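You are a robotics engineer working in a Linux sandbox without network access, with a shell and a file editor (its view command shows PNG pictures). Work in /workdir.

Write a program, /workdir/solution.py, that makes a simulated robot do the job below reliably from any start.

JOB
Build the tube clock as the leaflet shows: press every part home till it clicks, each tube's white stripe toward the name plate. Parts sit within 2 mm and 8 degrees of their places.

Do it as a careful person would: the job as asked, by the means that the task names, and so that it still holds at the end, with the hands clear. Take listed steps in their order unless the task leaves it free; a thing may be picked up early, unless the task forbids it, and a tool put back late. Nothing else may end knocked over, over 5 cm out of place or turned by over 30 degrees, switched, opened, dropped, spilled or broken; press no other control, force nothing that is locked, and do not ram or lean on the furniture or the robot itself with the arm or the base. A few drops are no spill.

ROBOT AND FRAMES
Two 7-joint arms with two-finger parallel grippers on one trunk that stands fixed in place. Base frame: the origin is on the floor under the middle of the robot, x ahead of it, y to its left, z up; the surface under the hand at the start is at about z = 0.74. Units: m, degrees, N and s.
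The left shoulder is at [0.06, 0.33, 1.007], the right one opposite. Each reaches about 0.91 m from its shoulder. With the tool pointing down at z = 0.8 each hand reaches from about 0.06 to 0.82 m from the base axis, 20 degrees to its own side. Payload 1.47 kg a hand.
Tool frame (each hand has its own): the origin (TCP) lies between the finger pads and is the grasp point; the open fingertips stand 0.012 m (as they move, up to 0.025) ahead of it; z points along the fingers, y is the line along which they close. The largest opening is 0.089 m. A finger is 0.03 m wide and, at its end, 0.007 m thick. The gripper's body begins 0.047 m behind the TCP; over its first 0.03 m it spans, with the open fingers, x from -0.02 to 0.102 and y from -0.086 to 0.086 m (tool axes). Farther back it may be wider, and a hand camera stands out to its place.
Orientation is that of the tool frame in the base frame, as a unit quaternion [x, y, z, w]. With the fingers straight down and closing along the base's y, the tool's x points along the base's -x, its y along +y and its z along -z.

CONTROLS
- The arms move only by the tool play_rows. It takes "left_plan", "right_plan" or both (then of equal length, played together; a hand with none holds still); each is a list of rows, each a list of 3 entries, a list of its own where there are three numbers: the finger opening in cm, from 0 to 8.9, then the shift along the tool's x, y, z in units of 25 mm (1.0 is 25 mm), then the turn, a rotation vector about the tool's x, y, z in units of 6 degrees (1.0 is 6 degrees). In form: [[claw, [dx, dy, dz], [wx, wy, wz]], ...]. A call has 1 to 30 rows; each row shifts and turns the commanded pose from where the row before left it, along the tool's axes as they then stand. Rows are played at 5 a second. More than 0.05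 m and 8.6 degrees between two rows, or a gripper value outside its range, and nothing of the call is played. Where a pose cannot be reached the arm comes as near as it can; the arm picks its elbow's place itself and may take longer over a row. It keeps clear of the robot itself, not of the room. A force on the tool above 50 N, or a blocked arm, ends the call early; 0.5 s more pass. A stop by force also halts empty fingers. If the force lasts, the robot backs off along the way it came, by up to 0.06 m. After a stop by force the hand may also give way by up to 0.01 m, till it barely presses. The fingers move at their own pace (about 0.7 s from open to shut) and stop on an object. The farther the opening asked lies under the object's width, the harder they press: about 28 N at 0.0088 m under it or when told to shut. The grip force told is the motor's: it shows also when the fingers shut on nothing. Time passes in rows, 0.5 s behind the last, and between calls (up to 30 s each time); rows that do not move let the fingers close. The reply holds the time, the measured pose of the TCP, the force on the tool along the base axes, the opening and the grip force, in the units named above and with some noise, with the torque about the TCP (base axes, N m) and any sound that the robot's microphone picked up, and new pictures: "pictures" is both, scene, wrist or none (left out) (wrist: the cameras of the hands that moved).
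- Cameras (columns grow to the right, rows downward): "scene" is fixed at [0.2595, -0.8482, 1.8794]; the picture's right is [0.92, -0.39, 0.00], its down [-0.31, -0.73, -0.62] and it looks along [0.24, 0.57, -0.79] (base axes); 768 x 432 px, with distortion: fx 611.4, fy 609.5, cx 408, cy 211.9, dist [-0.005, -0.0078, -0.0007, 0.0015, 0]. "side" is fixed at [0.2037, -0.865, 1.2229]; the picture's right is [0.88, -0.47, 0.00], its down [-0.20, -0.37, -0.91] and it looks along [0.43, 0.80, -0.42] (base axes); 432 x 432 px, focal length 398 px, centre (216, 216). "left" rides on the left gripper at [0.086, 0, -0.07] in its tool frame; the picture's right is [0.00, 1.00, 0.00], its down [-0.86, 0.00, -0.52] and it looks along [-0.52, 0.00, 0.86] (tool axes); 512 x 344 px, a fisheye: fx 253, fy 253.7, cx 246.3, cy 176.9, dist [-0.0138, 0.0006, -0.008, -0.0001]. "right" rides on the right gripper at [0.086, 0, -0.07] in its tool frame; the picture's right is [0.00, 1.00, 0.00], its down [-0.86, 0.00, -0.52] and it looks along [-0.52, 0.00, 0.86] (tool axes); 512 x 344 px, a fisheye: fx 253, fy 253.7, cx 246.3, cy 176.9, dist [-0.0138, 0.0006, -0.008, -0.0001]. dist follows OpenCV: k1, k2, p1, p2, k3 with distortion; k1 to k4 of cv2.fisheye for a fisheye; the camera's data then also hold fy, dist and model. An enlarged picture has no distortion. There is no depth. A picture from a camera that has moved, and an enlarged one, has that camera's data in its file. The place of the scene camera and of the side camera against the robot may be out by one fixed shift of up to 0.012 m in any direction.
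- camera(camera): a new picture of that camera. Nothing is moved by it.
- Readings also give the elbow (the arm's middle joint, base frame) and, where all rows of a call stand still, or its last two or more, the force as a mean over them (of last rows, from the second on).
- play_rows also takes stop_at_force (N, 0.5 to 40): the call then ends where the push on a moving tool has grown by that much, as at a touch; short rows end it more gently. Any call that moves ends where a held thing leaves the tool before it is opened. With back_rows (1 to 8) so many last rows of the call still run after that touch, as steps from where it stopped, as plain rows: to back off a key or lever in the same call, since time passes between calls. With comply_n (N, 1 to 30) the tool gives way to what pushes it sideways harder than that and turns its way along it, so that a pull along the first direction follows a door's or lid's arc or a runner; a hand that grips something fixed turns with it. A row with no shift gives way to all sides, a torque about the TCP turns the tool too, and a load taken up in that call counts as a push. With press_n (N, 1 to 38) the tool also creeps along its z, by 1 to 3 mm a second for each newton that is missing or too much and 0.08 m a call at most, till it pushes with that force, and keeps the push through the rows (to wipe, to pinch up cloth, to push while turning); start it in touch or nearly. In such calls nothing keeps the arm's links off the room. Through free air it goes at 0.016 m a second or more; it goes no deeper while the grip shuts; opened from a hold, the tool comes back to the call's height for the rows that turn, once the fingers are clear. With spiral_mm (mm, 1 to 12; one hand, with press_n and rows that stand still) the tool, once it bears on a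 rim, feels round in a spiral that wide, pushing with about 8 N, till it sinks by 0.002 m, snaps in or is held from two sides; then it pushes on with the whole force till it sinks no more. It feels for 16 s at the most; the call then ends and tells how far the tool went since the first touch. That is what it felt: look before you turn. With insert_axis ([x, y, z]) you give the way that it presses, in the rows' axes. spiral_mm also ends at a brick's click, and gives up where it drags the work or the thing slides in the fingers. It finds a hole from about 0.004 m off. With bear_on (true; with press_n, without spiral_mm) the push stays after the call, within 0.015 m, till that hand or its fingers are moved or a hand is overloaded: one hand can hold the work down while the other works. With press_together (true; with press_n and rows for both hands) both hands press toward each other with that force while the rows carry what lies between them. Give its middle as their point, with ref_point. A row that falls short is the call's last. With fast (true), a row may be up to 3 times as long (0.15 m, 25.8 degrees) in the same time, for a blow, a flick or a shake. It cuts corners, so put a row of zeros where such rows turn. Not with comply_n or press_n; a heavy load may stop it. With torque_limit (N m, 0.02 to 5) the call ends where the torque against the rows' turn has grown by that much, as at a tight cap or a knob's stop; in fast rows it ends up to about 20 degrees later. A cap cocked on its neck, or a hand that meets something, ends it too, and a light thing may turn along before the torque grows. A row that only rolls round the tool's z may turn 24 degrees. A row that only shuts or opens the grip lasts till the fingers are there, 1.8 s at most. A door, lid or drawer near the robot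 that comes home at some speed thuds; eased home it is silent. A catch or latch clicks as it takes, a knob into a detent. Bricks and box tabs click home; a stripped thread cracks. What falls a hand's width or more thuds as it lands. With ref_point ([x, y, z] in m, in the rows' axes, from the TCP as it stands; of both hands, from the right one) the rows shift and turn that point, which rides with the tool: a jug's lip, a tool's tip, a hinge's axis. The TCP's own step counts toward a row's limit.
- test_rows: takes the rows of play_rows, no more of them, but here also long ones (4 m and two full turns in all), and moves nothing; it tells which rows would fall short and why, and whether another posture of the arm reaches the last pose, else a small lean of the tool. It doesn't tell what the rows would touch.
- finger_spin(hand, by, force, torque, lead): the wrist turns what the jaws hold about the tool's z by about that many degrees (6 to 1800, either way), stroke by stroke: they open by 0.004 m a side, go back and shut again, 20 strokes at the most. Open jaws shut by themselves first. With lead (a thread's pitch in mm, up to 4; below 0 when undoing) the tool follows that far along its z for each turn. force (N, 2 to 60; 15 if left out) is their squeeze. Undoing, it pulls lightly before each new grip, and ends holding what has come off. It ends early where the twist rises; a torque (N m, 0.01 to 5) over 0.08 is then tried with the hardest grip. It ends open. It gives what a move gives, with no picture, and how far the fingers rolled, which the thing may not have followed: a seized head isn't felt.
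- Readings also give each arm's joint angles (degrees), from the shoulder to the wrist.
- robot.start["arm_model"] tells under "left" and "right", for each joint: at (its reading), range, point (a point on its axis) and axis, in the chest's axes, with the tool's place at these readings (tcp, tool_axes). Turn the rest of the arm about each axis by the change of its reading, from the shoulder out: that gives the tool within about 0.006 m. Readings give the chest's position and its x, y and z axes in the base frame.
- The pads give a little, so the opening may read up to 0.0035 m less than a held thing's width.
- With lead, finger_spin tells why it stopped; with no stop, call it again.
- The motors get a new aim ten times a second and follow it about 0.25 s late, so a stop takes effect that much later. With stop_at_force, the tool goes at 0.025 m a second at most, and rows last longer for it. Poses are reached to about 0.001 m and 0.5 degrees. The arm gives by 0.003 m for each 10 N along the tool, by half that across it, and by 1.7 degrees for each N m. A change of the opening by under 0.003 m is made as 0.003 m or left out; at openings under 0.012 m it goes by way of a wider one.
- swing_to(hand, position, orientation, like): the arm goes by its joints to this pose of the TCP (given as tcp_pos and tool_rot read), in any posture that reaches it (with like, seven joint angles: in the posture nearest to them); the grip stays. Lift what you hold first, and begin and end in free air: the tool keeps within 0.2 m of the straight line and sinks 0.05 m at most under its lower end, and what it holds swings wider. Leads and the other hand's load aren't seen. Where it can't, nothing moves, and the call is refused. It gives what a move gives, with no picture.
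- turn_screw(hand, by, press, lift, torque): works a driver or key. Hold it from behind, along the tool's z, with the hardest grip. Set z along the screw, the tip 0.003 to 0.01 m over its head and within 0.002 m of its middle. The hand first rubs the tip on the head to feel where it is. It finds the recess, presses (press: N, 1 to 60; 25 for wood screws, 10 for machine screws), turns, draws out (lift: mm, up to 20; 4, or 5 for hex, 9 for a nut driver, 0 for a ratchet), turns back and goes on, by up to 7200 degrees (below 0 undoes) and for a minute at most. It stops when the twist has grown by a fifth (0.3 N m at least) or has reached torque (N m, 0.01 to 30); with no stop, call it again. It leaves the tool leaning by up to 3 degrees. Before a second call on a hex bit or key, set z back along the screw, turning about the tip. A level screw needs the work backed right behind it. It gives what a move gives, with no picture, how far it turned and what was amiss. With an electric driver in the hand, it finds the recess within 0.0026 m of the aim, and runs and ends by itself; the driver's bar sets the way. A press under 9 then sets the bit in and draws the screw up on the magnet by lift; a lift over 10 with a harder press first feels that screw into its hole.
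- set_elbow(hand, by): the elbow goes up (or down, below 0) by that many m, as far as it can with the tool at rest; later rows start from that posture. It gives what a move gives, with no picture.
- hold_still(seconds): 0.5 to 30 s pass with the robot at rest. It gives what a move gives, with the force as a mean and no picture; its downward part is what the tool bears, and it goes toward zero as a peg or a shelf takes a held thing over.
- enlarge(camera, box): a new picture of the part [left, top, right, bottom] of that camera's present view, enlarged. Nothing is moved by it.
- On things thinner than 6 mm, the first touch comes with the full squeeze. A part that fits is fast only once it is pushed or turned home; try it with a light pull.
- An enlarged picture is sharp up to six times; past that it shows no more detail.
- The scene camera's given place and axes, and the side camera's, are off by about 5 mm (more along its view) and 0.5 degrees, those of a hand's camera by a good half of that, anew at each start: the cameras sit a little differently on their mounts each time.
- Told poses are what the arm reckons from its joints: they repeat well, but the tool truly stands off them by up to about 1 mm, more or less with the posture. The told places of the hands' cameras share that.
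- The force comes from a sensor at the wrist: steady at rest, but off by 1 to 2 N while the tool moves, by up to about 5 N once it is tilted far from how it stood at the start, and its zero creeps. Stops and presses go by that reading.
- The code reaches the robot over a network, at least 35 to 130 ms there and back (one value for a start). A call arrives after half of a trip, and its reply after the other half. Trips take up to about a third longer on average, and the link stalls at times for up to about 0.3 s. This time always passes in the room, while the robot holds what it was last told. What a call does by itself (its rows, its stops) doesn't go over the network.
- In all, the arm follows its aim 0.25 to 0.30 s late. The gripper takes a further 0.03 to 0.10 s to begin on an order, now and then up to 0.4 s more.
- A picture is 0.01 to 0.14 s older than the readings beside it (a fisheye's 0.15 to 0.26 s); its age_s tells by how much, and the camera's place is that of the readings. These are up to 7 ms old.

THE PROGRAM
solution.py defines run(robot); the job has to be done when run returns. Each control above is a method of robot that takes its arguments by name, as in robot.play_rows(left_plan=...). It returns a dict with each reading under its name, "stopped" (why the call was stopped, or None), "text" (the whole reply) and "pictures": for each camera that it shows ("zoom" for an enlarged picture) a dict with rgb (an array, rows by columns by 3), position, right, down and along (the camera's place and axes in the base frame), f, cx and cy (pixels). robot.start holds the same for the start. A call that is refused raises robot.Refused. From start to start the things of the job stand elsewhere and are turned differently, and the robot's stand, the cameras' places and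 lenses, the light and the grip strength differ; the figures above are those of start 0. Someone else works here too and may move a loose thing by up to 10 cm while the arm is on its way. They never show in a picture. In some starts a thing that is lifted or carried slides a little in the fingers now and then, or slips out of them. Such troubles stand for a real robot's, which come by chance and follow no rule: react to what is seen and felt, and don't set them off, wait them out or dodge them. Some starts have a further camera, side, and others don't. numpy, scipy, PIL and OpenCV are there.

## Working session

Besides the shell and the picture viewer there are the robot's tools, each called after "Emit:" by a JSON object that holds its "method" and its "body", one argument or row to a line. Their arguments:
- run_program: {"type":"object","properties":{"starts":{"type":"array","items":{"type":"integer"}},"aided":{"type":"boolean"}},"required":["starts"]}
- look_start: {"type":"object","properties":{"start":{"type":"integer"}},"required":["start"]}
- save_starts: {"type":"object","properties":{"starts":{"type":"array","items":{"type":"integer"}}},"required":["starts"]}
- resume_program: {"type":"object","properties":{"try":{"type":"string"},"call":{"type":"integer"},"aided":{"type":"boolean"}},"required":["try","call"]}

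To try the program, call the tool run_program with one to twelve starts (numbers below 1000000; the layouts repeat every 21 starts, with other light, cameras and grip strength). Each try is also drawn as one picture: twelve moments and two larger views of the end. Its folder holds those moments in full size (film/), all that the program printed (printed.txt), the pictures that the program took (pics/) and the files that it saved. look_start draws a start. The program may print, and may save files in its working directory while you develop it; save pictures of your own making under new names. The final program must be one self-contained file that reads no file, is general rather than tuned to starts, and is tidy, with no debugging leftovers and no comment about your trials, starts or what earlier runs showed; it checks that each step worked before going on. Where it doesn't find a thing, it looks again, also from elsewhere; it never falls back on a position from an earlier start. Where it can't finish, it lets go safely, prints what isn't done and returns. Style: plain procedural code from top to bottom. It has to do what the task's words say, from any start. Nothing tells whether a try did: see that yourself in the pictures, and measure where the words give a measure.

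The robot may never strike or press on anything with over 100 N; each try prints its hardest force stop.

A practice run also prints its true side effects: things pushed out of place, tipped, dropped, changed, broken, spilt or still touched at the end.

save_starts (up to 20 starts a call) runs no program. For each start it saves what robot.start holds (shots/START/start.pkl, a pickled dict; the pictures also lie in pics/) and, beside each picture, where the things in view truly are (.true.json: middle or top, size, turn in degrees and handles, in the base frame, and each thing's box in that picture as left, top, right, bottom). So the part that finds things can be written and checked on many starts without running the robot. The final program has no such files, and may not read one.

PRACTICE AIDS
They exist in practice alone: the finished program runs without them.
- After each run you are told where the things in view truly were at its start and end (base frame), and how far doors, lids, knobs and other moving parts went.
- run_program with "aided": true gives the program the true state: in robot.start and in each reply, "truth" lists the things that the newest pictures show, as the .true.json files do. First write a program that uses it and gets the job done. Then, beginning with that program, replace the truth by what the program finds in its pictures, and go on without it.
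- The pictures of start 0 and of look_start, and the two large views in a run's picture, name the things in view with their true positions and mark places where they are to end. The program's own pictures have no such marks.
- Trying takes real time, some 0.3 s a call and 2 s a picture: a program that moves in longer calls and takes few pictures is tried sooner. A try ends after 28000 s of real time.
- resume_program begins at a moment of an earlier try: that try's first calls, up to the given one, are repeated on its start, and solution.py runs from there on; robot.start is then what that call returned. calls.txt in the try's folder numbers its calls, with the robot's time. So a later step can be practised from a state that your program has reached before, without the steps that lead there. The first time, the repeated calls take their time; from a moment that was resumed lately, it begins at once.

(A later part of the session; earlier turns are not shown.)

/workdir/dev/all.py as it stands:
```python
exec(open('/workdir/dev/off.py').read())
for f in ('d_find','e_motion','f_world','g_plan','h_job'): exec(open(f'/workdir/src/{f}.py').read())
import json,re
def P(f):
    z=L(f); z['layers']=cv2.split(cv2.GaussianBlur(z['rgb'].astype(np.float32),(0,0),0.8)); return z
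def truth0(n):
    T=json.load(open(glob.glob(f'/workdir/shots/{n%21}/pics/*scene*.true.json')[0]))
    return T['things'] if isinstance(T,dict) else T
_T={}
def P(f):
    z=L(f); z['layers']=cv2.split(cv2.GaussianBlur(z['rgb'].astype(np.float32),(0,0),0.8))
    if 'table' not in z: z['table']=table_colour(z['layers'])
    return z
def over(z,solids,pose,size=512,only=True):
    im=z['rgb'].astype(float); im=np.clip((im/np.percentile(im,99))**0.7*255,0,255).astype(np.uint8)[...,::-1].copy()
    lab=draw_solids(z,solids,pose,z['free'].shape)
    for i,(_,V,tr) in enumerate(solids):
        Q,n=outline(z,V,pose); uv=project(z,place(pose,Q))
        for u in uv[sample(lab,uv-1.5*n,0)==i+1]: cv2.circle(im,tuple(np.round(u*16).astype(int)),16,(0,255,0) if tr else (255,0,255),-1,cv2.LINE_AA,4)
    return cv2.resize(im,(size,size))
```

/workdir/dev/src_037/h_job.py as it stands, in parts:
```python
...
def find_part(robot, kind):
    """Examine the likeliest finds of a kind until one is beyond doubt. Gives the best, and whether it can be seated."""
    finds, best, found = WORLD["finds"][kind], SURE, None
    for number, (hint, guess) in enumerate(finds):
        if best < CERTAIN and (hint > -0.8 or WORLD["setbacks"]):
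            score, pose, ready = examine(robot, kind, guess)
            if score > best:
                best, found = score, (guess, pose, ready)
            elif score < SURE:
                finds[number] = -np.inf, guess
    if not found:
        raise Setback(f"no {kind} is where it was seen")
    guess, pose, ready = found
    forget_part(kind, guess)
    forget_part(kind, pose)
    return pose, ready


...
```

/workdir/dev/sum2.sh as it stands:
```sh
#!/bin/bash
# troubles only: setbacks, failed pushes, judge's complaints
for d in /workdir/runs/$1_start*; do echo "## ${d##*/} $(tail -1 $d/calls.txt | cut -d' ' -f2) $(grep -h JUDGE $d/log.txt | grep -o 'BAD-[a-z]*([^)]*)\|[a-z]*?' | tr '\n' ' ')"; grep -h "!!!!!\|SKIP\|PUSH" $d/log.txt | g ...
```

Emit:
{"method": "run_program", "body": {
  "starts": [121,125,127,128,129,130,131,132,133,134,135,136],
  "aided": true
}}

```text
start 121: the program ran to its end; ended at 1135 s after 720 calls; force stops 0; side effects: none; picture: runs/037_start121/film.png
truly, at the start (base frame, m): clock plinth middle [0.476, -0.107, 0.76], turned 74.0 degrees; logic module middle [0.788, 0.249, 0.748], turned -28.0 degrees; timer module middle [0.424, 0.225, 0.748], turned -88.0 degrees; power module middle [0.645, 0.027, 0.75], turned 158.0 degrees; buzzer module middle [0.398, 0.097, 0.749], turned -10.0 degrees; smoked hood middle [0.578, -0.381, 0.753], turned -91.0 degrees; brass knob middle [0.647, -0.048, 0.748], turned -143.0 degrees; brass knob middle [0.395, -0.28, 0.748], turned 177.0 degrees; dot lamp middle [0.558, 0.059, 0.762], turned 9.0 degrees; dot lamp middle [0.499, -0.469, 0.762], turned -165.0 degrees; glow tube middle [0.592, 0.317, 0.771], turned -115.0 degrees; glow tube middle [0.617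, -0.099, 0.771], turned -143.0 degrees; glow tube middle [0.736, -0.135, 0.771], turned -119.0 degrees; glow tube middle [0.775, -0.412, 0.771], turned 56.0 degrees; glow tube middle [0.634, -0.572, 0.771], turned 19.0 degrees; glow tube middle [0.831, -0.318, 0.771], turned 142.0 degrees
truly, at the end (base frame, m): clock plinth middle [0.474, -0.107, 0.76], turned 74.0 degrees; logic module middle [0.434, -0.151, 0.772], turned 73.0 degrees; timer module middle [0.446, -0.109, 0.772], turned 74.0 degrees; power module middle [0.457, -0.071, 0.773], turned 73.0 degrees; buzzer module middle [0.468, -0.036, 0.772], turned 74.0 degrees; smoked hood middle [0.449, -0.1, 0.777], turned -106.0 degrees; brass knob middle [0.418, -0.203, 0.777], turned -126.0 degrees; brass knob middle [0.48, 0.004, 0.777], turned 62.0 degrees; dot lamp middle [0.512, -0.073, 0.786], turned -7.0 degrees; dot lamp middle [0.488, -0.156, 0.786], turned -167.0 degrees; glow tube middle [0.52, -0.047, 0.795], turned 73.0 degrees; glow tube middle [0.504, -0.1, 0.795], turned 73.0 degrees; glow tube middle [0.495, -0.129, 0.795], turned 73.0 degrees; glow tube middle [0.48, -0.183, 0.795], turned 74.0 degrees; glow tube middle [0.471, -0.211, 0.795], turned 73.0 degrees; glow tube middle [0.528, -0.018, 0.795], turned 73.0 degrees
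The clock is built.

start 125: the program ran to its end; ended at 961 s after 611 calls; force stops 0; side effects: none; picture: runs/037_start125/film.png
truly, at the start (base frame, m): clock plinth middle [0.449, -0.077, 0.76], turned -22.0 degrees; logic module middle [0.415, 0.065, 0.748], turned -161.0 degrees; timer module middle [0.607, 0.383, 0.748], turned -141.0 degrees; power module middle [0.772, 0.214, 0.75], turned -87.0 degrees; buzzer module middle [0.647, 0.041, 0.749], turned 105.0 degrees; smoked hood middle [0.515, -0.385, 0.753], turned 58.0 degrees; brass knob middle [0.635, -0.1, 0.748], turned -29.0 degrees; brass knob middle [0.554, -0.244, 0.748], turned 80.0 degrees; dot lamp middle [0.764, 0.379, 0.762], turned -93.0 degrees; dot lamp middle [0.732, -0.207, 0.762], turned -158.0 degrees; glow tube middle [0.595, 0.197, 0.771], turned 78.0 degrees; glow tube middle [0.487, 0.332, 0.771], turned 148.0 degrees; glow tube middle [0.589, 0.102, 0.771], turned 12.0 degrees; glow tube middle [0.665, -0.146, 0.771], turned -23.0 degrees; glow tube middle [0.742, -0.423, 0.771], turned 141.0 degrees; glow tube middle [0.729, -0.155, 0.771], turned 54.0 degrees
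truly, at the end (base frame, m): clock plinth middle [0.448, -0.078, 0.76], turned -22.0 degrees; logic module middle [0.408, -0.033, 0.772], turned -23.0 degrees; timer module middle [0.449, -0.05, 0.772], turned -23.0 degrees; power module middle [0.486, -0.065, 0.773], turned -23.0 degrees; buzzer module middle [0.519, -0.079, 0.772], turned -23.0 degrees; smoked hood middle [0.458, -0.054, 0.777], turned -22.0 degrees; brass knob middle [0.358, -0.013, 0.777], turned -26.0 degrees; brass knob middle [0.558, -0.095, 0.777], turned 155.0 degrees; dot lamp middle [0.398, -0.086, 0.786], turned 151.0 degrees; dot lamp middle [0.477, -0.119, 0.786], turned 145.0 degrees; glow tube middle [0.344, -0.064, 0.795], turned -21.0 degrees; glow tube middle [0.424, -0.097, 0.795], turned -23.0 degrees; glow tube middle [0.372, -0.076, 0.795], turned -20.0 degrees; glow tube middle [0.452, -0.109, 0.795], turned -22.0 degrees; glow tube middle [0.531, -0.141, 0.795], turned -21.0 degrees; glow tube middle [0.503, -0.13, 0.795], turned -26.0 degrees
The clock is built.

start 127: the program ran to its end; ended at 1033 s after 655 calls; force stops 0; side effects: none; picture: runs/037_start127/film.png
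truly, at the start (base frame, m): clock plinth middle [0.589, 0.07, 0.76], turned -90.0 degrees; logic module middle [0.433, 0.082, 0.748], turned -71.0 degrees; timer module middle [0.733, 0.32, 0.748], turned 169.0 degrees; power module middle [0.457, 0.366, 0.75], turned -165.0 degrees; buzzer module middle [0.714, 0.003, 0.749], turned -158.0 degrees; smoked hood middle [0.441, -0.257, 0.753], turned 139.0 degrees; brass knob middle [0.556, -0.101, 0.748], turned 19.0 degrees; brass knob middle [0.693, 0.152, 0.748], turned -120.0 degrees; dot lamp middle [0.59, 0.362, 0.762], turned -50.0 degrees; dot lamp middle [0.716, 0.045, 0.762], turned -144.0 degrees; glow tube middle [0.519, 0.54, 0.771], turned -16.0 degrees; glow tube middle [0.595, 0.458, 0.771], turned -106.0 degrees; glow tube middle [0.513, 0.607, 0.771], turned 57.0 degrees; glow tube middle [0.69, -0.071, 0.771], turned 138.0 degrees; glow tube middle [0.577, -0.255, 0.771], turned 72.0 degrees; glow tube middle [0.456, 0.007, 0.771], turned 159.0 degrees
truly, at the end (base frame, m): clock plinth middle [0.588, 0.07, 0.76], turned -90.0 degrees; logic module middle [0.614, 0.124, 0.772], turned -90.0 degrees; timer module middle [0.614, 0.08, 0.772], turned -89.0 degrees; power module middle [0.614, 0.04, 0.773], turned -90.0 degrees; buzzer module middle [0.614, 0.004, 0.772], turned -89.0 degrees; smoked hood middle [0.614, 0.07, 0.777], turned 90.0 degrees; brass knob middle [0.614, -0.038, 0.777], turned 28.0 degrees; brass knob middle [0.613, 0.178, 0.777], turned 154.0 degrees; dot lamp middle [0.561, 0.113, 0.786], turned -129.0 degrees; dot lamp middle [0.561, 0.027, 0.786], turned 69.0 degrees; glow tube middle [0.561, -0.031, 0.795], turned -89.0 degrees; glow tube middle [0.561, 0.141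, 0.795], turned -90.0 degrees; glow tube middle [0.561, -0.001, 0.795], turned -90.0 degrees; glow tube middle [0.561, 0.055, 0.795], turned -88.0 degrees; glow tube middle [0.561, 0.085, 0.795], turned -89.0 degrees; glow tube middle [0.56, 0.171, 0.795], turned -91.0 degrees
The clock is built.

start 128: the program ran to its end; ended at 1192 s after 720 calls; force stops 0; side effects: none; picture: runs/037_start128/film.png
truly, at the start (base frame, m): clock plinth middle [0.589, 0.02, 0.76], turned -90.0 degrees; logic module middle [0.74, 0.01, 0.748], turned -53.0 degrees; timer module middle [0.698, 0.17, 0.748], turned -158.0 degrees; power module middle [0.791, 0.119, 0.75], turned -92.0 degrees; buzzer module middle [0.748, 0.231, 0.749], turned -156.0 degrees; smoked hood middle [0.485, -0.424, 0.753], turned -164.0 degrees; brass knob middle [0.617, 0.222, 0.748], turned 59.0 degrees; brass knob middle [0.747, 0.159, 0.748], turned 86.0 degrees; dot lamp middle [0.453, 0.217, 0.762], turned -75.0 degrees; dot lamp middle [0.698, -0.081, 0.762], turned 13.0 degrees; glow tube middle [0.635, 0.43, 0.771], turned 142.0 degrees; glow tube middle [0.715, 0.097, 0.771], turned -167.0 degrees; glow tube middle [0.473, -0.015, 0.771], turned -140.0 degrees; glow tube middle [0.76, -0.263, 0.771], turned -102.0 degrees; glow tube middle [0.741, -0.142, 0.771], turned -52.0 degrees; glow tube middle [0.579, -0.18, 0.771], turned 101.0 degrees
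truly, at the end (base frame, m): clock plinth middle [0.588, 0.02, 0.76], turned -90.0 degrees; logic module middle [0.614, 0.074, 0.772], turned -90.0 degrees; timer module middle [0.614, 0.03, 0.772], turned -89.0 degrees; power module middle [0.614, -0.01, 0.773], turned -90.0 degrees; buzzer module middle [0.615, -0.046, 0.773], turned -90.0 degrees; smoked hood middle [0.614, 0.02, 0.777], turned -90.0 degrees; brass knob middle [0.614, 0.128, 0.777], turned -31.0 degrees; brass knob middle [0.615, -0.088, 0.777], turned -20.0 degrees; dot lamp middle [0.562, -0.023, 0.786], turned -151.0 degrees; dot lamp middle [0.561, 0.063, 0.786], turned 110.0 degrees; glow tube middle [0.561, 0.121, 0.795], turned -90.0 degrees; glow tube middle [0.561, 0.091, 0.795], turned -90.0 degrees; glow tube middle [0.561, 0.005, 0.795], turned -89.0 degrees; glow tube middle [0.562, -0.081, 0.795], turned -90.0 degrees; glow tube middle [0.562, -0.051, 0.795], turned -93.0 degrees; glow tube middle [0.561, 0.035, 0.795], turned -88.0 degrees
Setback: the fingers did not get the power
The clock is built.

start 129: the program ran to its end; ended at 985 s after 629 calls; force stops 0; side effects: none; picture: runs/037_start129/film.png
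truly, at the start (base frame, m): clock plinth middle [0.464, 0.061, 0.76], turned -125.0 degrees; logic module middle [0.623, 0.422, 0.748], turned 106.0 degrees; timer module middle [0.474, 0.383, 0.748], turned 118.0 degrees; power module middle [0.443, 0.269, 0.75], turned -169.0 degrees; buzzer module middle [0.488, 0.329, 0.749], turned -84.0 degrees; smoked hood middle [0.505, -0.244, 0.753], turned 151.0 degrees; brass knob middle [0.801, 0.314, 0.748], turned -5.0 degrees; brass knob middle [0.663, -0.11, 0.748], turned 58.0 degrees; dot lamp middle [0.722, -0.016, 0.762], turned 143.0 degrees; dot lamp middle [0.6, -0.338, 0.762], turned -160.0 degrees; glow tube middle [0.673, 0.144, 0.771], turned -161.0 degrees; glow tube middle [0.735, 0.295, 0.771], turned -27.0 degrees; glow tube middle [0.59, 0.287, 0.771], turned -48.0 degrees; glow tube middle [0.65, 0.03, 0.771], turned 125.0 degrees; glow tube middle [0.656, -0.025, 0.771], turned 108.0 degrees; glow tube middle [0.77, -0.254, 0.771], turned 24.0 degrees
truly, at the end (base frame, m): clock plinth middle [0.462, 0.061, 0.76], turned -125.0 degrees; logic module middle [0.515, 0.091, 0.772], turned -124.0 degrees; timer module middle [0.489, 0.055, 0.772], turned -124.0 degrees; power module middle [0.467, 0.022, 0.773], turned -125.0 degrees; buzzer module middle [0.446, -0.008, 0.772], turned -124.0 degrees; smoked hood middle [0.484, 0.046, 0.777], turned 55.0 degrees; brass knob middle [0.545, 0.135, 0.777], turned 59.0 degrees; brass knob middle [0.422, -0.042, 0.777], turned 87.0 degrees; dot lamp middle [0.416, 0.041, 0.786], turned -118.0 degrees; dot lamp middle [0.465, 0.112, 0.786], turned -95.0 degrees; glow tube middle [0.498, 0.16, 0.795], turned -125.0 degrees; glow tube middle [0.4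, 0.018, 0.795], turned -124.0 degrees; glow tube middle [0.383, -0.006, 0.795], turned -122.0 degrees; glow tube middle [0.449, 0.089, 0.795], turned -125.0 degrees; glow tube middle [0.432, 0.064, 0.795], turned -125.0 degrees; glow tube middle [0.481, 0.135, 0.795], turned -125.0 degrees
The clock is built.

start 130: the program ran to its end; ended at 1177 s after 725 calls; force stops 0; side effects: none; picture: runs/037_start130/film.png
truly, at the start (base frame, m): clock plinth middle [0.586, -0.039, 0.76], turned -88.0 degrees; logic module middle [0.792, 0.238, 0.748], turned -89.0 degrees; timer module middle [0.579, 0.181, 0.748], turned -141.0 degrees; power module middle [0.688, -0.025, 0.75], turned 130.0 degrees; buzzer module middle [0.438, 0.154, 0.749], turned -39.0 degrees; smoked hood middle [0.555, -0.412, 0.753], turned -97.0 degrees; brass knob middle [0.716, -0.146, 0.748], turned -140.0 degrees; brass knob middle [0.443, 0.045, 0.748], turned -39.0 degrees; dot lamp middle [0.716, 0.054, 0.762], turned -85.0 degrees; dot lamp middle [0.674, -0.092, 0.762], turned 72.0 degrees; glow tube middle [0.506, 0.309, 0.771], turned 10.0 degrees; glow tube middle [0.454, 0.343, 0.771], turned 65.0 degrees; glow tube middle [0.615, 0.25, 0.771], turned -151.0 degrees; glow tube middle [0.739, 0.012, 0.771], turned 32.0 degrees; glow tube middle [0.516, -0.213, 0.771], turned -110.0 degrees; glow tube middle [0.447, -0.101, 0.771], turned 106.0 degrees
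truly, at the end (base frame, m): clock plinth middle [0.586, -0.039, 0.76], turned -88.0 degrees; logic module middle [0.609, 0.016, 0.772], turned -88.0 degrees; timer module middle [0.611, -0.028, 0.772], turned -87.0 degrees; power module middle [0.613, -0.068, 0.773], turned -88.0 degrees; buzzer module middle [0.614, -0.104, 0.772], turned -87.0 degrees; smoked hood middle [0.612, -0.038, 0.777], turned 92.0 degrees; brass knob middle [0.616, -0.146, 0.777], turned -177.0 degrees; brass knob middle [0.607, 0.07, 0.777], turned -49.0 degrees; dot lamp middle [0.557, 0.002, 0.786], turned -59.0 degrees; dot lamp middle [0.561, -0.083, 0.786], turned -122.0 degrees; glow tube middle [0.558, -0.026, 0.795], turned -88.0 degrees; glow tube middle [0.556, 0.03, 0.795], turned -87.0 degrees; glow tube middle [0.563, -0.141, 0.795], turned -87.0 degrees; glow tube middle [0.562, -0.111, 0.795], turned -88.0 degrees; glow tube middle [0.559, -0.056, 0.795], turned -88.0 degrees; glow tube middle [0.554, 0.06, 0.795], turned -87.0 degrees
The clock is built.

start 131: the program ran to its end; ended at 1198 s after 747 calls; force stops 0; side effects: none; picture: runs/037_start131/film.png
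truly, at the start (base frame, m): clock plinth middle [0.496, 0.044, 0.76], turned -170.0 degrees; logic module middle [0.547, 0.269, 0.748], turned -43.0 degrees; timer module middle [0.531, 0.355, 0.748], turned 49.0 degrees; power module middle [0.593, 0.198, 0.75], turned -80.0 degrees; buzzer module middle [0.768, 0.322, 0.749], turned 102.0 degrees; smoked hood middle [0.483, -0.315, 0.753], turned -120.0 degrees; brass knob middle [0.764, 0.188, 0.748], turned -55.0 degrees; brass knob middle [0.666, 0.162, 0.748], turned -160.0 degrees; dot lamp middle [0.668, 0.062, 0.762], turned -58.0 degrees; dot lamp middle [0.796, -0.338, 0.762], turned 123.0 degrees; glow tube middle [0.723, 0.068, 0.771], turned 124.0 degrees; glow tube middle [0.425, 0.222, 0.771], turned -137.0 degrees; glow tube middle [0.764, 0.271, 0.771], turned 21.0 degrees; glow tube middle [0.392, -0.126, 0.771], turned 142.0 degrees; glow tube middle [0.737, -0.175, 0.771], turned -168.0 degrees; glow tube middle [0.625, -0.121, 0.771], turned -111.0 degrees
truly, at the end (base frame, m): clock plinth middle [0.495, 0.043, 0.76], turned -170.0 degrees; logic module middle [0.553, 0.026, 0.772], turned -170.0 degrees; timer module middle [0.509, 0.019, 0.772], turned -170.0 degrees; power module middle [0.47, 0.012, 0.773], turned -170.0 degrees; buzzer module middle [0.434, 0.006, 0.773], turned -171.0 degrees; smoked hood middle [0.499, 0.017, 0.777], turned 10.0 degrees; brass knob middle [0.393, -0.001, 0.777], turned 176.0 degrees; brass knob middle [0.606, 0.036, 0.777], turned -19.0 degrees; dot lamp middle [0.448, 0.062, 0.786], turned 179.0 degrees; dot lamp middle [0.533, 0.077, 0.786], turned -168.0 degrees; glow tube middle [0.56, 0.082, 0.795], turned -170.0 degrees; glow tube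 middle [0.505, 0.072, 0.795], turned -170.0 degrees; glow tube middle [0.476, 0.067, 0.795], turned -170.0 degrees; glow tube middle [0.59, 0.087, 0.795], turned -170.0 degrees; glow tube middle [0.42, 0.057, 0.795], turned -169.0 degrees; glow tube middle [0.391, 0.052, 0.795], turned -171.0 degrees
Setback: the logic slipped
The clock is built.

start 132: the program ran to its end; ended at 1100 s after 679 calls; force stops 0; side effects: none; picture: runs/037_start132/film.png
truly, at the start (base frame, m): clock plinth middle [0.547, 0.084, 0.76], turned -81.0 degrees; logic module middle [0.714, 0.057, 0.748], turned 57.0 degrees; timer module middle [0.41, 0.168, 0.748], turned -139.0 degrees; power module middle [0.632, 0.551, 0.75], turned 4.0 degrees; buzzer module middle [0.519, 0.315, 0.749], turned -142.0 degrees; smoked hood middle [0.517, -0.201, 0.753], turned -152.0 degrees; brass knob middle [0.708, -0.005, 0.748], turned 97.0 degrees; brass knob middle [0.807, -0.226, 0.748], turned -85.0 degrees; dot lamp middle [0.41, 0.285, 0.762], turned -70.0 degrees; dot lamp middle [0.679, 0.137, 0.762], turned -170.0 degrees; glow tube middle [0.805, 0.329, 0.771], turned -59.0 degrees; glow tube middle [0.629, 0.481, 0.771], turned 1.0 degrees; glow tube middle [0.756, 0.225, 0.771], turned 104.0 degrees; glow tube middle [0.485, -0.095, 0.771], turned -92.0 degrees; glow tube middle [0.763, -0.199, 0.771], turned 44.0 degrees; glow tube middle [0.682, -0.075, 0.771], turned 76.0 degrees
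truly, at the end (base frame, m): clock plinth middle [0.545, 0.084, 0.76], turned -81.0 degrees; logic module middle [0.562, 0.142, 0.772], turned -80.0 degrees; timer module middle [0.569, 0.098, 0.772], turned -80.0 degrees; power module middle [0.576, 0.059, 0.773], turned -80.0 degrees; buzzer module middle [0.582, 0.024, 0.772], turned -80.0 degrees; smoked hood middle [0.571, 0.089, 0.777], turned -81.0 degrees; brass knob middle [0.553, 0.195, 0.777], turned -96.0 degrees; brass knob middle [0.589, -0.018, 0.777], turned -135.0 degrees; dot lamp middle [0.526, 0.037, 0.786], turned -101.0 degrees; dot lamp middle [0.512, 0.122, 0.786], turned -55.0 degrees; glow tube middle [0.516, 0.095, 0.795], turned -82.0 degrees; glow tube middle [0.502, 0.179, 0.795], turned -80.0 degrees; glow tube middle [0.507, 0.15, 0.795], turned -81.0 degrees; glow tube middle [0.531, 0.01, 0.795], turned -81.0 degrees; glow tube middle [0.536, -0.02, 0.795], turned -83.0 degrees; glow tube middle [0.521, 0.065, 0.795], turned -81.0 degrees
The clock is built.

start 133: the program ran to its end; ended at 1210 s after 769 calls; force stops 0; side effects: none; picture: runs/037_start133/film.png
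truly, at the start (base frame, m): clock plinth middle [0.46, -0.014, 0.76], turned 15.0 degrees; logic module middle [0.462, 0.22, 0.748], turned 63.0 degrees; timer module middle [0.783, 0.263, 0.748], turned -90.0 degrees; power module middle [0.43, -0.14, 0.75], turned 141.0 degrees; buzzer module middle [0.607, 0.33, 0.749], turned 46.0 degrees; smoked hood middle [0.708, -0.528, 0.753], turned -16.0 degrees; brass knob middle [0.791, 0.124, 0.748], turned 94.0 degrees; brass knob middle [0.762, 0.043, 0.748], turned 110.0 degrees; dot lamp middle [0.47, 0.287, 0.762], turned -165.0 degrees; dot lamp middle [0.675, -0.215, 0.762], turned 52.0 degrees; glow tube middle [0.525, 0.164, 0.771], turned -65.0 degrees; glow tube middle [0.691, -0.018, 0.771], turned 61.0 degrees; glow tube middle [0.779, 0.347, 0.771], turned 65.0 degrees; glow tube middle [0.475, -0.236, 0.771], turned 94.0 degrees; glow tube middle [0.597, -0.166, 0.771], turned 32.0 degrees; glow tube middle [0.554, -0.413, 0.771], turned 13.0 degrees
truly, at the end (base frame, m): clock plinth middle [0.458, -0.014, 0.76], turned 15.0 degrees; logic module middle [0.399, -0.003, 0.772], turned 15.0 degrees; timer module middle [0.442, 0.008, 0.772], turned 16.0 degrees; power module middle [0.48, 0.019, 0.773], turned 15.0 degrees; buzzer module middle [0.515, 0.028, 0.772], turned 16.0 degrees; smoked hood middle [0.451, 0.011, 0.777], turned -165.0 degrees; brass knob middle [0.347, -0.017, 0.777], turned 31.0 degrees; brass knob middle [0.556, 0.039, 0.777], turned 125.0 degrees; dot lamp middle [0.507, -0.029, 0.786], turned 79.0 degrees; dot lamp middle [0.424, -0.051, 0.786], turned 59.0 degrees; glow tube middle [0.534, -0.022, 0.795], turned 16.0 degrees; glow tube middle [0.368, -0.066,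 0.795], turned 13.0 degrees; glow tube middle [0.397, -0.059, 0.795], turned 15.0 degrees; glow tube middle [0.563, -0.014, 0.795], turned 15.0 degrees; glow tube middle [0.451, -0.044, 0.795], turned 15.0 degrees; glow tube middle [0.48, -0.036, 0.795], turned 15.0 degrees
Setback: the knob slipped
The clock is built.

start 134: the program ran to its end; ended at 1154 s after 698 calls; force stops 0; side effects: none; picture: runs/037_start134/film.png
truly, at the start (base frame, m): clock plinth middle [0.624, 0.019, 0.76], turned -90.0 degrees; logic module middle [0.742, 0.296, 0.748], turned 32.0 degrees; timer module middle [0.662, 0.523, 0.748], turned -53.0 degrees; power module middle [0.443, 0.027, 0.75], turned 141.0 degrees; buzzer module middle [0.525, 0.372, 0.749], turned -140.0 degrees; smoked hood middle [0.533, -0.379, 0.753], turned -146.0 degrees; brass knob middle [0.537, 0.217, 0.748], turned 169.0 degrees; brass knob middle [0.722, 0.137, 0.748], turned -81.0 degrees; dot lamp middle [0.702, 0.179, 0.762], turned 28.0 degrees; dot lamp middle [0.427, -0.226, 0.762], turned -144.0 degrees; glow tube middle [0.747, -0.073, 0.771], turned 115.0 degrees; glow tube middle [0.596, 0.213, 0.771], turned -150.0 degrees; glow tube middle [0.744, 0.418, 0.771], turned -78.0 degrees; glow tube middle [0.844, -0.254, 0.771], turned 124.0 degrees; glow tube middle [0.503, -0.102, 0.771], turned 101.0 degrees; glow tube middle [0.621, -0.17, 0.771], turned 3.0 degrees
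truly, at the end (base frame, m): clock plinth middle [0.624, 0.019, 0.76], turned -90.0 degrees; logic module middle [0.65, 0.074, 0.772], turned -89.0 degrees; timer module middle [0.65, 0.03, 0.772], turned -89.0 degrees; power module middle [0.65, -0.01, 0.773], turned -89.0 degrees; buzzer module middle [0.651, -0.046, 0.772], turned -89.0 degrees; smoked hood middle [0.65, 0.02, 0.777], turned 90.0 degrees; brass knob middle [0.651, -0.088, 0.777], turned -63.0 degrees; brass knob middle [0.649, 0.128, 0.777], turned 29.0 degrees; dot lamp middle [0.597, 0.062, 0.786], turned -71.0 degrees; dot lamp middle [0.597, -0.024, 0.786], turned -76.0 degrees; glow tube middle [0.596, 0.09, 0.795], turned -89.0 degrees; glow tube middle [0.596, 0.12, 0.795], turned -90.0 degrees; glow tube middle [0.597, 0.004, 0.795], turned -90.0 degrees; glow tube middle [0.598, -0.052, 0.795], turned -90.0 degrees; glow tube middle [0.597, 0.034, 0.795], turned -89.0 degrees; glow tube middle [0.598, -0.082, 0.795], turned -88.0 degrees
The clock is built.

start 135: the program ran to its end; ended at 1035 s after 636 calls; force stops 0; side effects: none; picture: runs/037_start135/film.png
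truly, at the start (base frame, m): clock plinth middle [0.517, 0.03, 0.76], turned 157.0 degrees; logic module middle [0.64, 0.455, 0.748], turned -3.0 degrees; timer module middle [0.714, 0.514, 0.748], turned -159.0 degrees; power module middle [0.506, 0.176, 0.75], turned 13.0 degrees; buzzer module middle [0.579, 0.472, 0.749], turned 11.0 degrees; smoked hood middle [0.456, -0.188, 0.753], turned 1.0 degrees; brass knob middle [0.695, 0.135, 0.748], turned -56.0 degrees; brass knob middle [0.794, -0.243, 0.748], turned -126.0 degrees; dot lamp middle [0.674, 0.238, 0.762], turned 21.0 degrees; dot lamp middle [0.727, -0.001, 0.762], turned -179.0 degrees; glow tube middle [0.55, 0.559, 0.771], turned -175.0 degrees; glow tube middle [0.626, 0.34, 0.771], turned 102.0 degrees; glow tube middle [0.609, 0.214, 0.771], turned 48.0 degrees; glow tube middle [0.77, -0.036, 0.771], turned 164.0 degrees; glow tube middle [0.569, -0.112, 0.771], turned 127.0 degrees; glow tube middle [0.654, -0.242, 0.771], turned 10.0 degrees
truly, at the end (base frame, m): clock plinth middle [0.515, 0.028, 0.76], turned 158.0 degrees; logic module middle [0.555, -0.016, 0.772], turned 157.0 degrees; timer module middle [0.515, 0.001, 0.772], turned 158.0 degrees; power module middle [0.478, 0.016, 0.773], turned 157.0 degrees; buzzer module middle [0.444, 0.03, 0.773], turned 158.0 degrees; smoked hood middle [0.505, 0.004, 0.777], turned 158.0 degrees; brass knob middle [0.605, -0.037, 0.777], turned -101.0 degrees; brass knob middle [0.406, 0.046, 0.777], turned 47.0 degrees; dot lamp middle [0.565, 0.037, 0.786], turned 38.0 degrees; dot lamp middle [0.486, 0.07, 0.786], turned -88.0 degrees; glow tube middle [0.539, 0.048, 0.795], turned 158.0 degrees; glow tube middle [0.591, 0.026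, 0.795], turned 158.0 degrees; glow tube middle [0.46, 0.08, 0.795], turned 156.0 degrees; glow tube middle [0.512, 0.059, 0.795], turned 156.0 degrees; glow tube middle [0.619, 0.015, 0.795], turned 157.0 degrees; glow tube middle [0.432, 0.092, 0.795], turned 157.0 degrees
The clock is built.

start 136: the program ran to its end; ended at 1016 s after 648 calls; force stops 0; side effects: none; picture: runs/037_start136/film.png
truly, at the start (base frame, m): clock plinth middle [0.47, -0.061, 0.76], turned -170.0 degrees; logic module middle [0.598, 0.084, 0.748], turned 1.0 degrees; timer module middle [0.738, 0.11, 0.748], turned -50.0 degrees; power module middle [0.451, 0.123, 0.75], turned -110.0 degrees; buzzer module middle [0.614, 0.382, 0.749], turned -139.0 degrees; smoked hood middle [0.438, -0.35, 0.753], turned -84.0 degrees; brass knob middle [0.842, 0.152, 0.748], turned 149.0 degrees; brass knob middle [0.579, -0.182, 0.748], turned -44.0 degrees; dot lamp middle [0.744, 0.181, 0.762], turned 60.0 degrees; dot lamp middle [0.515, -0.308, 0.762], turned 38.0 degrees; glow tube middle [0.691, 0.028, 0.771], turned 15.0 degrees; glow tube middle [0.49, 0.327, 0.771], turned -40.0 degrees; glow tube middle [0.618, 0.151, 0.771], turned 76.0 degrees; glow tube middle [0.653, -0.071, 0.771], turned 87.0 degrees; glow tube middle [0.588, -0.396, 0.771], turned -126.0 degrees; glow tube middle [0.52, -0.269, 0.771], turned 26.0 degrees
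truly, at the end (base frame, m): clock plinth middle [0.469, -0.061, 0.76], turned -171.0 degrees; logic module middle [0.527, -0.078, 0.772], turned -171.0 degrees; timer module middle [0.483, -0.085, 0.772], turned -170.0 degrees; power module middle [0.444, -0.092, 0.773], turned -171.0 degrees; buzzer module middle [0.408, -0.097, 0.772], turned -170.0 degrees; smoked hood middle [0.473, -0.087, 0.777], turned -171.0 degrees; brass knob middle [0.367, -0.104, 0.777], turned 155.0 degrees; brass knob middle [0.58, -0.069, 0.777], turned 68.0 degrees; dot lamp middle [0.422, -0.041, 0.786], turned 141.0 degrees; dot lamp middle [0.507, -0.027, 0.786], turned -132.0 degrees; glow tube middle [0.48, -0.032, 0.795], turned -172.0 degrees; glow tube middle [0.365, -0.051, 0.795], turned -170.0 degrees; glow tube middle [0.45, -0.037, 0.795], turned -168.0 degrees; glow tube middle [0.564, -0.018, 0.795], turned -170.0 degrees; glow tube middle [0.395, -0.046, 0.795], turned -171.0 degrees; glow tube middle [0.535, -0.023, 0.795], turned -171.0 degrees
The clock is built.
```

```bash
cd /workdir; dev/sum2.sh 037; python3 dev/q9.py '037*' 2>&1 | tail -30
```

```text
## 037_start121 1135.2 
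 591.7 PUSH lamp l 8:6.2 w9:6.2 w9:6.3 2:6.3
## 037_start125 961.0 
## 037_start127 1033.2 
## 037_start128 1192.0 
 362.1 !!!!! Setback('the fingers did not get the power')
## 037_start129 985.4 
## 037_start130 1176.6 
 426.2 PUSH power r 8:6.2 16:6.2 w16:6.1 w16:6.1 2:6.3
## 037_start131 1198.3 
 171.3 PUSH timer l 8:6.2 16:6.1 w16:5.9 w16:6.0 2:5.9
 222.7 !!!!! Setback('the logic slipped')
## 037_start132 1100.1 
## 037_start133 1210.1 
 499.5 !!!!! Setback('the knob slipped')
## 037_start134 1153.8 
## 037_start135 1035.1 
## 037_start136 1015.8 
plinth median 0.67 [(0.39, 133), (0.54, 129), (0.55, 136), (0.62, 131), (0.65, 135)] | close []
timer median 0.28 [(0.09, 121), (0.11, 135), (0.17, 136), (0.28, 127), (0.28, 130)] | close [(0.98, 129), (0.98, 131), (0.98, 133), (1.05, 128)]
logic median 0.69 [(0.59, 132), (0.63, 121), (0.65, 133), (0.67, 127), (0.68, 134)] | close [(1.15, 121), (1.17, 129), (1.18, 132), (1.19, 134)]
buzzer median -0.22 [(-0.67, 133), (-0.56, 121), (-0.46, 130), (-0.29, 134), (-0.22, 127)] | close [(1.11, 127), (1.15, 133), (1.17, 128), (1.18, 129)]
power median 0.31 [(0.06, 130), (0.17, 133), (0.2, 121), (0.21, 128), (0.26, 136)] | close [(1.07, 128), (1.12, 130), (1.13, 132), (1.18, 135)]
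hood median 1.32 [(0.92, 127), (1.12, 136), (1.13, 128), (1.27, 135), (1.3, 132)] | close [(0.91, 121), (1.11, 130), (1.22, 127), (1.35, 133)]
knob median 0.95 [(0.36, 121), (0.72, 130), (0.75, 133), (0.76, 133), (0.78, 132)] | close [(1.36, 133), (1.57, 121), (1.57, 128), (1.57, 131)]
lamp median -0.01 [(-0.42, 132), (-0.29, 134), (-0.23, 130), (-0.18, 132), (-0.18, 133)] | close [(1.12, 130), (1.21, 134), (1.23, 136), (1.23, 136)]
tube median 0.87 [(0.4, 130), (0.6, 128), (0.63, 130), (0.64, 132), (0.64, 132)] | close [(0.76, 134), (0.91, 132), (0.94, 133), (0.96, 130)]
```

```bash
cd /workdir; cat dev/lg.sh; dev/lg.sh 037_start121 540 640; echo; dev/lg.sh 037_start130 370 470; echo; dev/lg.sh 037_start131 120 225; cat dev/log.py; cat dev/judge.py
```

```text
#!/bin/bash
# lg.sh run from_time to_time : compact log
awk -v a=$2 -v b=$3 '$1>=a&&$1<=b' /workdir/runs/$1/log.txt | grep -v "search\| fit \| hold " | sed -E 's/ +/ /g; s/\[ /[/g; s/([0-9]{3})\.[0-9]*( |\])/\1\2/g' | cut -c1-${4:-150}
 541 PUSH lamp r 8:0.7(0.6,-0.3) 20:-0.5(0.5,0.1)snap 2:-0.5(0.5,0.1)
 544 ===== lamp 0.043000000000000003
 553 ident 1.29 #59 [559 58.85 740 ] yaw 8 tilt 0
 553 PLAN lamp left slant 0 w11 seat grasp [0. 0. 34.75] 2.1s
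 562 match 0.70 #60 [559 57.25 740 ] yaw 18 tilt 0
 571 picked gap 10.8 [0.52 0. 0.34]
 591 PUSH lamp l 8:6.2(-1.8,-1.6) w9:6.2(-2.0,-1.9) w9:6.3(-2.0,-2.1) 2:6.3(-0.8,-0.2)
 610 PUSH lamp l 8:0.4(1.3,0.3) 20:-0.6(1.0,-0.2)snap 2:-0.6(1.2,0.3)
 613 ===== tube -0.101
 624 ident 1.00 #66 [633 -572 740 ] yaw 0 tilt 0
 624 stripe -70.70988150714354
 624 PLAN tube right slant 0 w18 seat grasp [-0. 0. 53.9] 0.3s
 633 match 1.27 #67 [633 -572 740 ] yaw 20 tilt 0

 374 ident 1.27 #40 [425 144 740 ] yaw 150 tilt 0
 374 PLAN power right slant 0 w17 seat grasp [-6. 1.5 34.19] 0.3s
 387 match 1.29 #41 [425 144 740 ] yaw 151 tilt 0
 396 picked gap 16.8 [0.29 0. 0.11]
 426 PUSH power r 8:6.2(-0.6,1.5) 16:6.2(-0.6,1.5) w16:6.1(-0.7,1.4) w16:6.1(-0.7,1.6) 2:6.3(0.2,0.1)
 450 PUSH power r 8:5.9(-0.3,0.1) 16:5.0(0.4,-0.0) w16:-0.1(0.5,0.3)snap 2:-0.0(0.5,0.2)
 453 ===== hood 0.0
 461 ident 1.11 #47 [554 -412 740 ] yaw 83 tilt 0
 461 PLAN hood right slant 0 w40 seat grasp [0. 0. 28.89] 0.2s
 469 match 1.55 #48 [554 -412 740 ] yaw 83 tilt 0

 125 ident 0.98 #17 [531 354 740 ] yaw 51 tilt 0
 125 PLAN timer left slant 0 w18 seat grasp [-2. 1.8 34. ] 0.3s
 133 match 1.03 #18 [531 354 740 ] yaw 50 tilt 0
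 141 picked gap 18.0 [-0.18 0. -0.2 ]
 171 PUSH timer l 8:6.2(-0.8,0.8) 16:6.1(-1.0,0.9) w16:5.9(-0.8,0.8) w16:6.0(-0.8,0.7) 2:5.9(1.9,0.2)
 182 SLIDE timer #23 1.23 [-0.2 0.1 0.7 -0. 2.2 -0.1]
 194 PUSH timer l 8:5.6(-0.3,0.0) 16:4.9(0.4,-0.1) w16:-0.6(0.6,-0.0)snap 2:-0.4(0.6,-0.0)
 197 ===== logic -0.054
 205 ident 1.33 #24 [547 268 740 ] yaw -43 tilt 0
 205 PLAN logic left slant 0 w17 seat grasp [-7. 1.6 33.99] 0.2s
 212 match 1.49 #25 [547 268 740 ] yaw -43 tilt 0
 221 picked gap 16.7 [-0.17 0. -0.19]
 222 !!!!! Setback('the logic slipped')


import pickle, time as _time
np.set_printoptions(precision=2,suppress=True,linewidth=200)
_S={'n':0,'t':0,'f':None,'step':''}
def LOG(*a):
    if _S['f'] is None: _S['f']=open('log.txt','w')
    print('%6.1f'%_S['t'],*a,file=_S['f'],flush=True)
def six(T): return np.r_[T[:3,3]*1000,turn_vector(T)]
def _wrap(name):
    def deco(g):
        f=globals()[name]
        globals()[name]=lambda *a,**k: g(f,*a,**k)
    return deco
@_wrap('take_readings')
def _(f,r):
    _S['t']=r.get('time',_S['t']); return f(r)
def _keep(z,tag,**kw):
    _S['n']+=1; pickle.dump(dict({k:v for k,v in z.items() if k not in('layers','cells','evidence')},**kw),open('%03d_%s.pkl'%(_S['n'],tag),'wb'))
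@_wrap('close_up')
def _(f,robot,hand,*a,**k):
    import sys
    who=sys._getframe(2).f_code.co_name
    who={'take_hold':'grip'}.get(who,who)
    z=f(robot,hand,*a,**k); A=ARMS[hand]
    _keep(z,who[:6]+'_'+_S['step'],tool=A['tool'],gap=A['gap'],load=A['load'],plinth=WORLD['plinth'],seated=list(WORLD['seated'])); return z
@_wrap('wide_view')
def _(f,robot,hand):
    z=f(robot,hand); _keep(z,'wide'); return z
@_wrap('search')
def _(f,pics,kind,*a):
    _S['quiet']=1; r=f(pics,kind,*a); _S['quiet']=0
    LOG(' search',kind,' '.join('%.2f(%.3f,%.3f%s)'%(s,*middle_of(SHAPES[kind],p)[:2],' t%.0f'%tilt_of(p) if tilt_of(p)>5 else '') for s,p in r)); return r
@_wrap('match')
def _(f,*a):
    r=f(*a)
    import sys
    if not _S.get('quiet'): LOG('  match %.2f #%d'%(r[0],_S['n']),r[1][:3,3]*1000,'yaw %.0f tilt %.0f'%(heading(r[1][:3,0]),tilt_of(r[1])))
    return r
@_wrap('fit_pose')
def _(f,pics,solids,pose,*a):
    r=f(pics,solids,pose,*a)
    if not _S.get('quiet'): LOG('  fit %.2f #%d'%(r[1],_S['n']),six(inverse(pose)@r[0]),six(r[2]) if len(a)>2 else '')
    return r
@_wrap('stripe_heading')
def _(f,*a):
    r=f(*a); LOG('  stripe',r); return r
@_wrap('plan_move')
def _(f,kind,pose,*a):
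    t=_time.process_time(); m=f(kind,pose,*a)
    LOG(' PLAN',kind,m['hand'],'slant %.0f w%.0f'%(180-tilt_of(pose@m['grasp']),m['width']*1000),m['aim']+('' if m['aim']=='seat' else ' %s tilt %.0f'%(m['target'][:2,3],tilt_of(m['target']))),'grasp',six(m['grasp'])[:3],'%.1fs'%(_time.process_time()-t)); return m
@_wrap('install')
def _(f,robot,kind,seat):
    _S['step']=kind; LOG('=====',kind,seat[0,3])
    try: return f(robot,kind,seat)
    except Exception as e:
        LOG('!!!!!',repr(e)); k=(kind,round(seat[0,3],3)); _S[k]=_S.get(k,0)+1
        if _S.get('skip') and _S[k]>=5: LOG('SKIP',k); clear_hands(robot); WORLD['seated'].append((kind,seat)); return
        raise
@_wrap('push_in')
def _(f,robot,hand,home):
    _S['home']=home; _S['line']=''
    try: r=f(robot,hand,home)
    finally: _S['home']=None; LOG('  PUSH',_S['step'],hand[0],_S['line'])
    return r
@_wrap('play')
def _(f,robot,hand,poses,**o):
    r=f(robot,hand,poses,**o); A=ARMS[hand]
    if _S.get('home') is not None and A['load']:
        e=(inverse(WORLD['plinth'])@A['tool']@A['load']['held']-inverse(WORLD['plinth'])@_S['home'])[:3,3]*1000
        _S['line']+=' %s%s:%.1f(%.1f,%.1f)%s%s'%('' if 'comply_n' in o else 'w' if len(poses)>5 else 'y',o.get('press_n'),e[2],e[0],e[1],r.get('heard') or '',' STOP '+r['stopped'].split('): ')[-1][:28] if r['stopped'] else '')
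    elif r['stopped'] or r.get('heard'): LOG('  stop',str(r['stopped'])[:75],r.get('heard'),'z %.4f gap %.4f'%(A['tool'][2,3],A['gap']),r[hand+'_ft_force'])
    return r
@_wrap('pick')
def _(f,robot,m,pose):
    f(robot,m,pose); A=ARMS[m['hand']]; LOG('  picked gap %.1f'%(A['gap']*1000),six(A['load']['held']@m['grasp'])[:3])
@_wrap('identify')
def _(f,pics,kind,spot):
    _S['quiet']=1
    try: r=f(pics,kind,spot)
    finally: _S['quiet']=0
    LOG('  ident %.2f #%d'%(r[0],_S['n']),r[1][:3,3]*1000,'yaw %.0f tilt %.0f'%(heading(r[1][:3,0]),tilt_of(r[1]))); return r
@_wrap('follow_marks')
def _(f,*a):
    r=f(*a); LOG('  SLIDE' if (np.abs(r[0])>[1,1,1.5,2,1.8,1.5]).any() else '  hold',_S['step'],'#%d %.2f'%(_S['n'],r[1]),np.round(r[0],1)); return r
@_wrap('clear_hands')
def _(f,robot):
    try: return f(robot)
    except Exception as e: LOG('!!!!! in clear_hands',repr(e)); raise
@_wrap('survey')
def _(f,robot,k):
    try: return f(robot,k)
    except Exception as e: LOG('!!!!! in survey',repr(e)); raise
@_wrap('travel')
def _(f,robot,hand,goal):
    import sys
    if sys._getframe(2).f_code.co_name=='carry': LOG('  SWUNG',_S['step'])
    return f(robot,hand,goal)


KIND={'clock plinth':'plinth','logic module':'logic','timer module':'timer','power module':'power','buzzer module':'buzzer','smoked hood':'hood','brass knob':'knob','dot lamp':'lamp','glow tube':'tube'}
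@_wrap('run')
def _(f,robot):
    try: f(robot)
    finally:
        T=robot.camera(camera='scene').get('truth')
        if T:
            P=[t for t in T if 'plinth' in t['name']][0]; P0=[t for t in robot.start['truth'] if 'plinth' in t['name']][0]
            F=shift(*P['centre'][:2],TABLE_Z)@spin(Z,P['yaw']); out='JUDGE plinth moved %.0f mm %.0f deg;'%(1000*np.hypot(*(np.array(P['centre'])-P0['centre'])[:2]),wrap(P['yaw']-P0['yaw']))
            for kind,seat in STEPS:
                ts=[t for t in T if KIND.get(t['name'])==kind]
                if not ts: out+=' %s?'%kind; continue
                t=min(ts,key=lambda t:np.hypot(*(place(inverse(F),t['centre'])-seat[:3,3])[:2])); e=(place(inverse(F),t['centre'])-seat[:3,3])*1000
                dz=(t['foot_top_z'][0]-TABLE_Z-seat[2,3])*1000; yaw=wrap(t['yaw']-P['yaw'])
                if kind=='hood': yaw=wrap(2*yaw)/2
                if kind in('knob','lamp'): yaw=0
                bad=np.hypot(*e[:2])>3 or abs(dz)>2 or abs(yaw)>5 or t['tilt']>3
                out+=' %s%s(%.0f,%.0f,%.0f,%d)'%('BAD-' if bad else '',kind[:2],*e[:2],dz,yaw) if bad or kind=='tube' else ''
            LOG(out)
```

```bash
cd /workdir; sed -i 's/hint > -0.8 or WORLD/hint > -0.9 or WORLD/' src/h_job.py; grep -n "hint >" src/h_job.py; dev/build.sh; awk 'length>120' solution.py | wc -l; grep -n "truth\|pickle\|open(" solution.py; cp solution.py dev/solution_038.py; rm -rf dev/src_038; cp -r src dev/src_038
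```

```text
106:        if best < CERTAIN and (hint > -0.9 or WORLD["setbacks"]):
1555 solution.py
0
```

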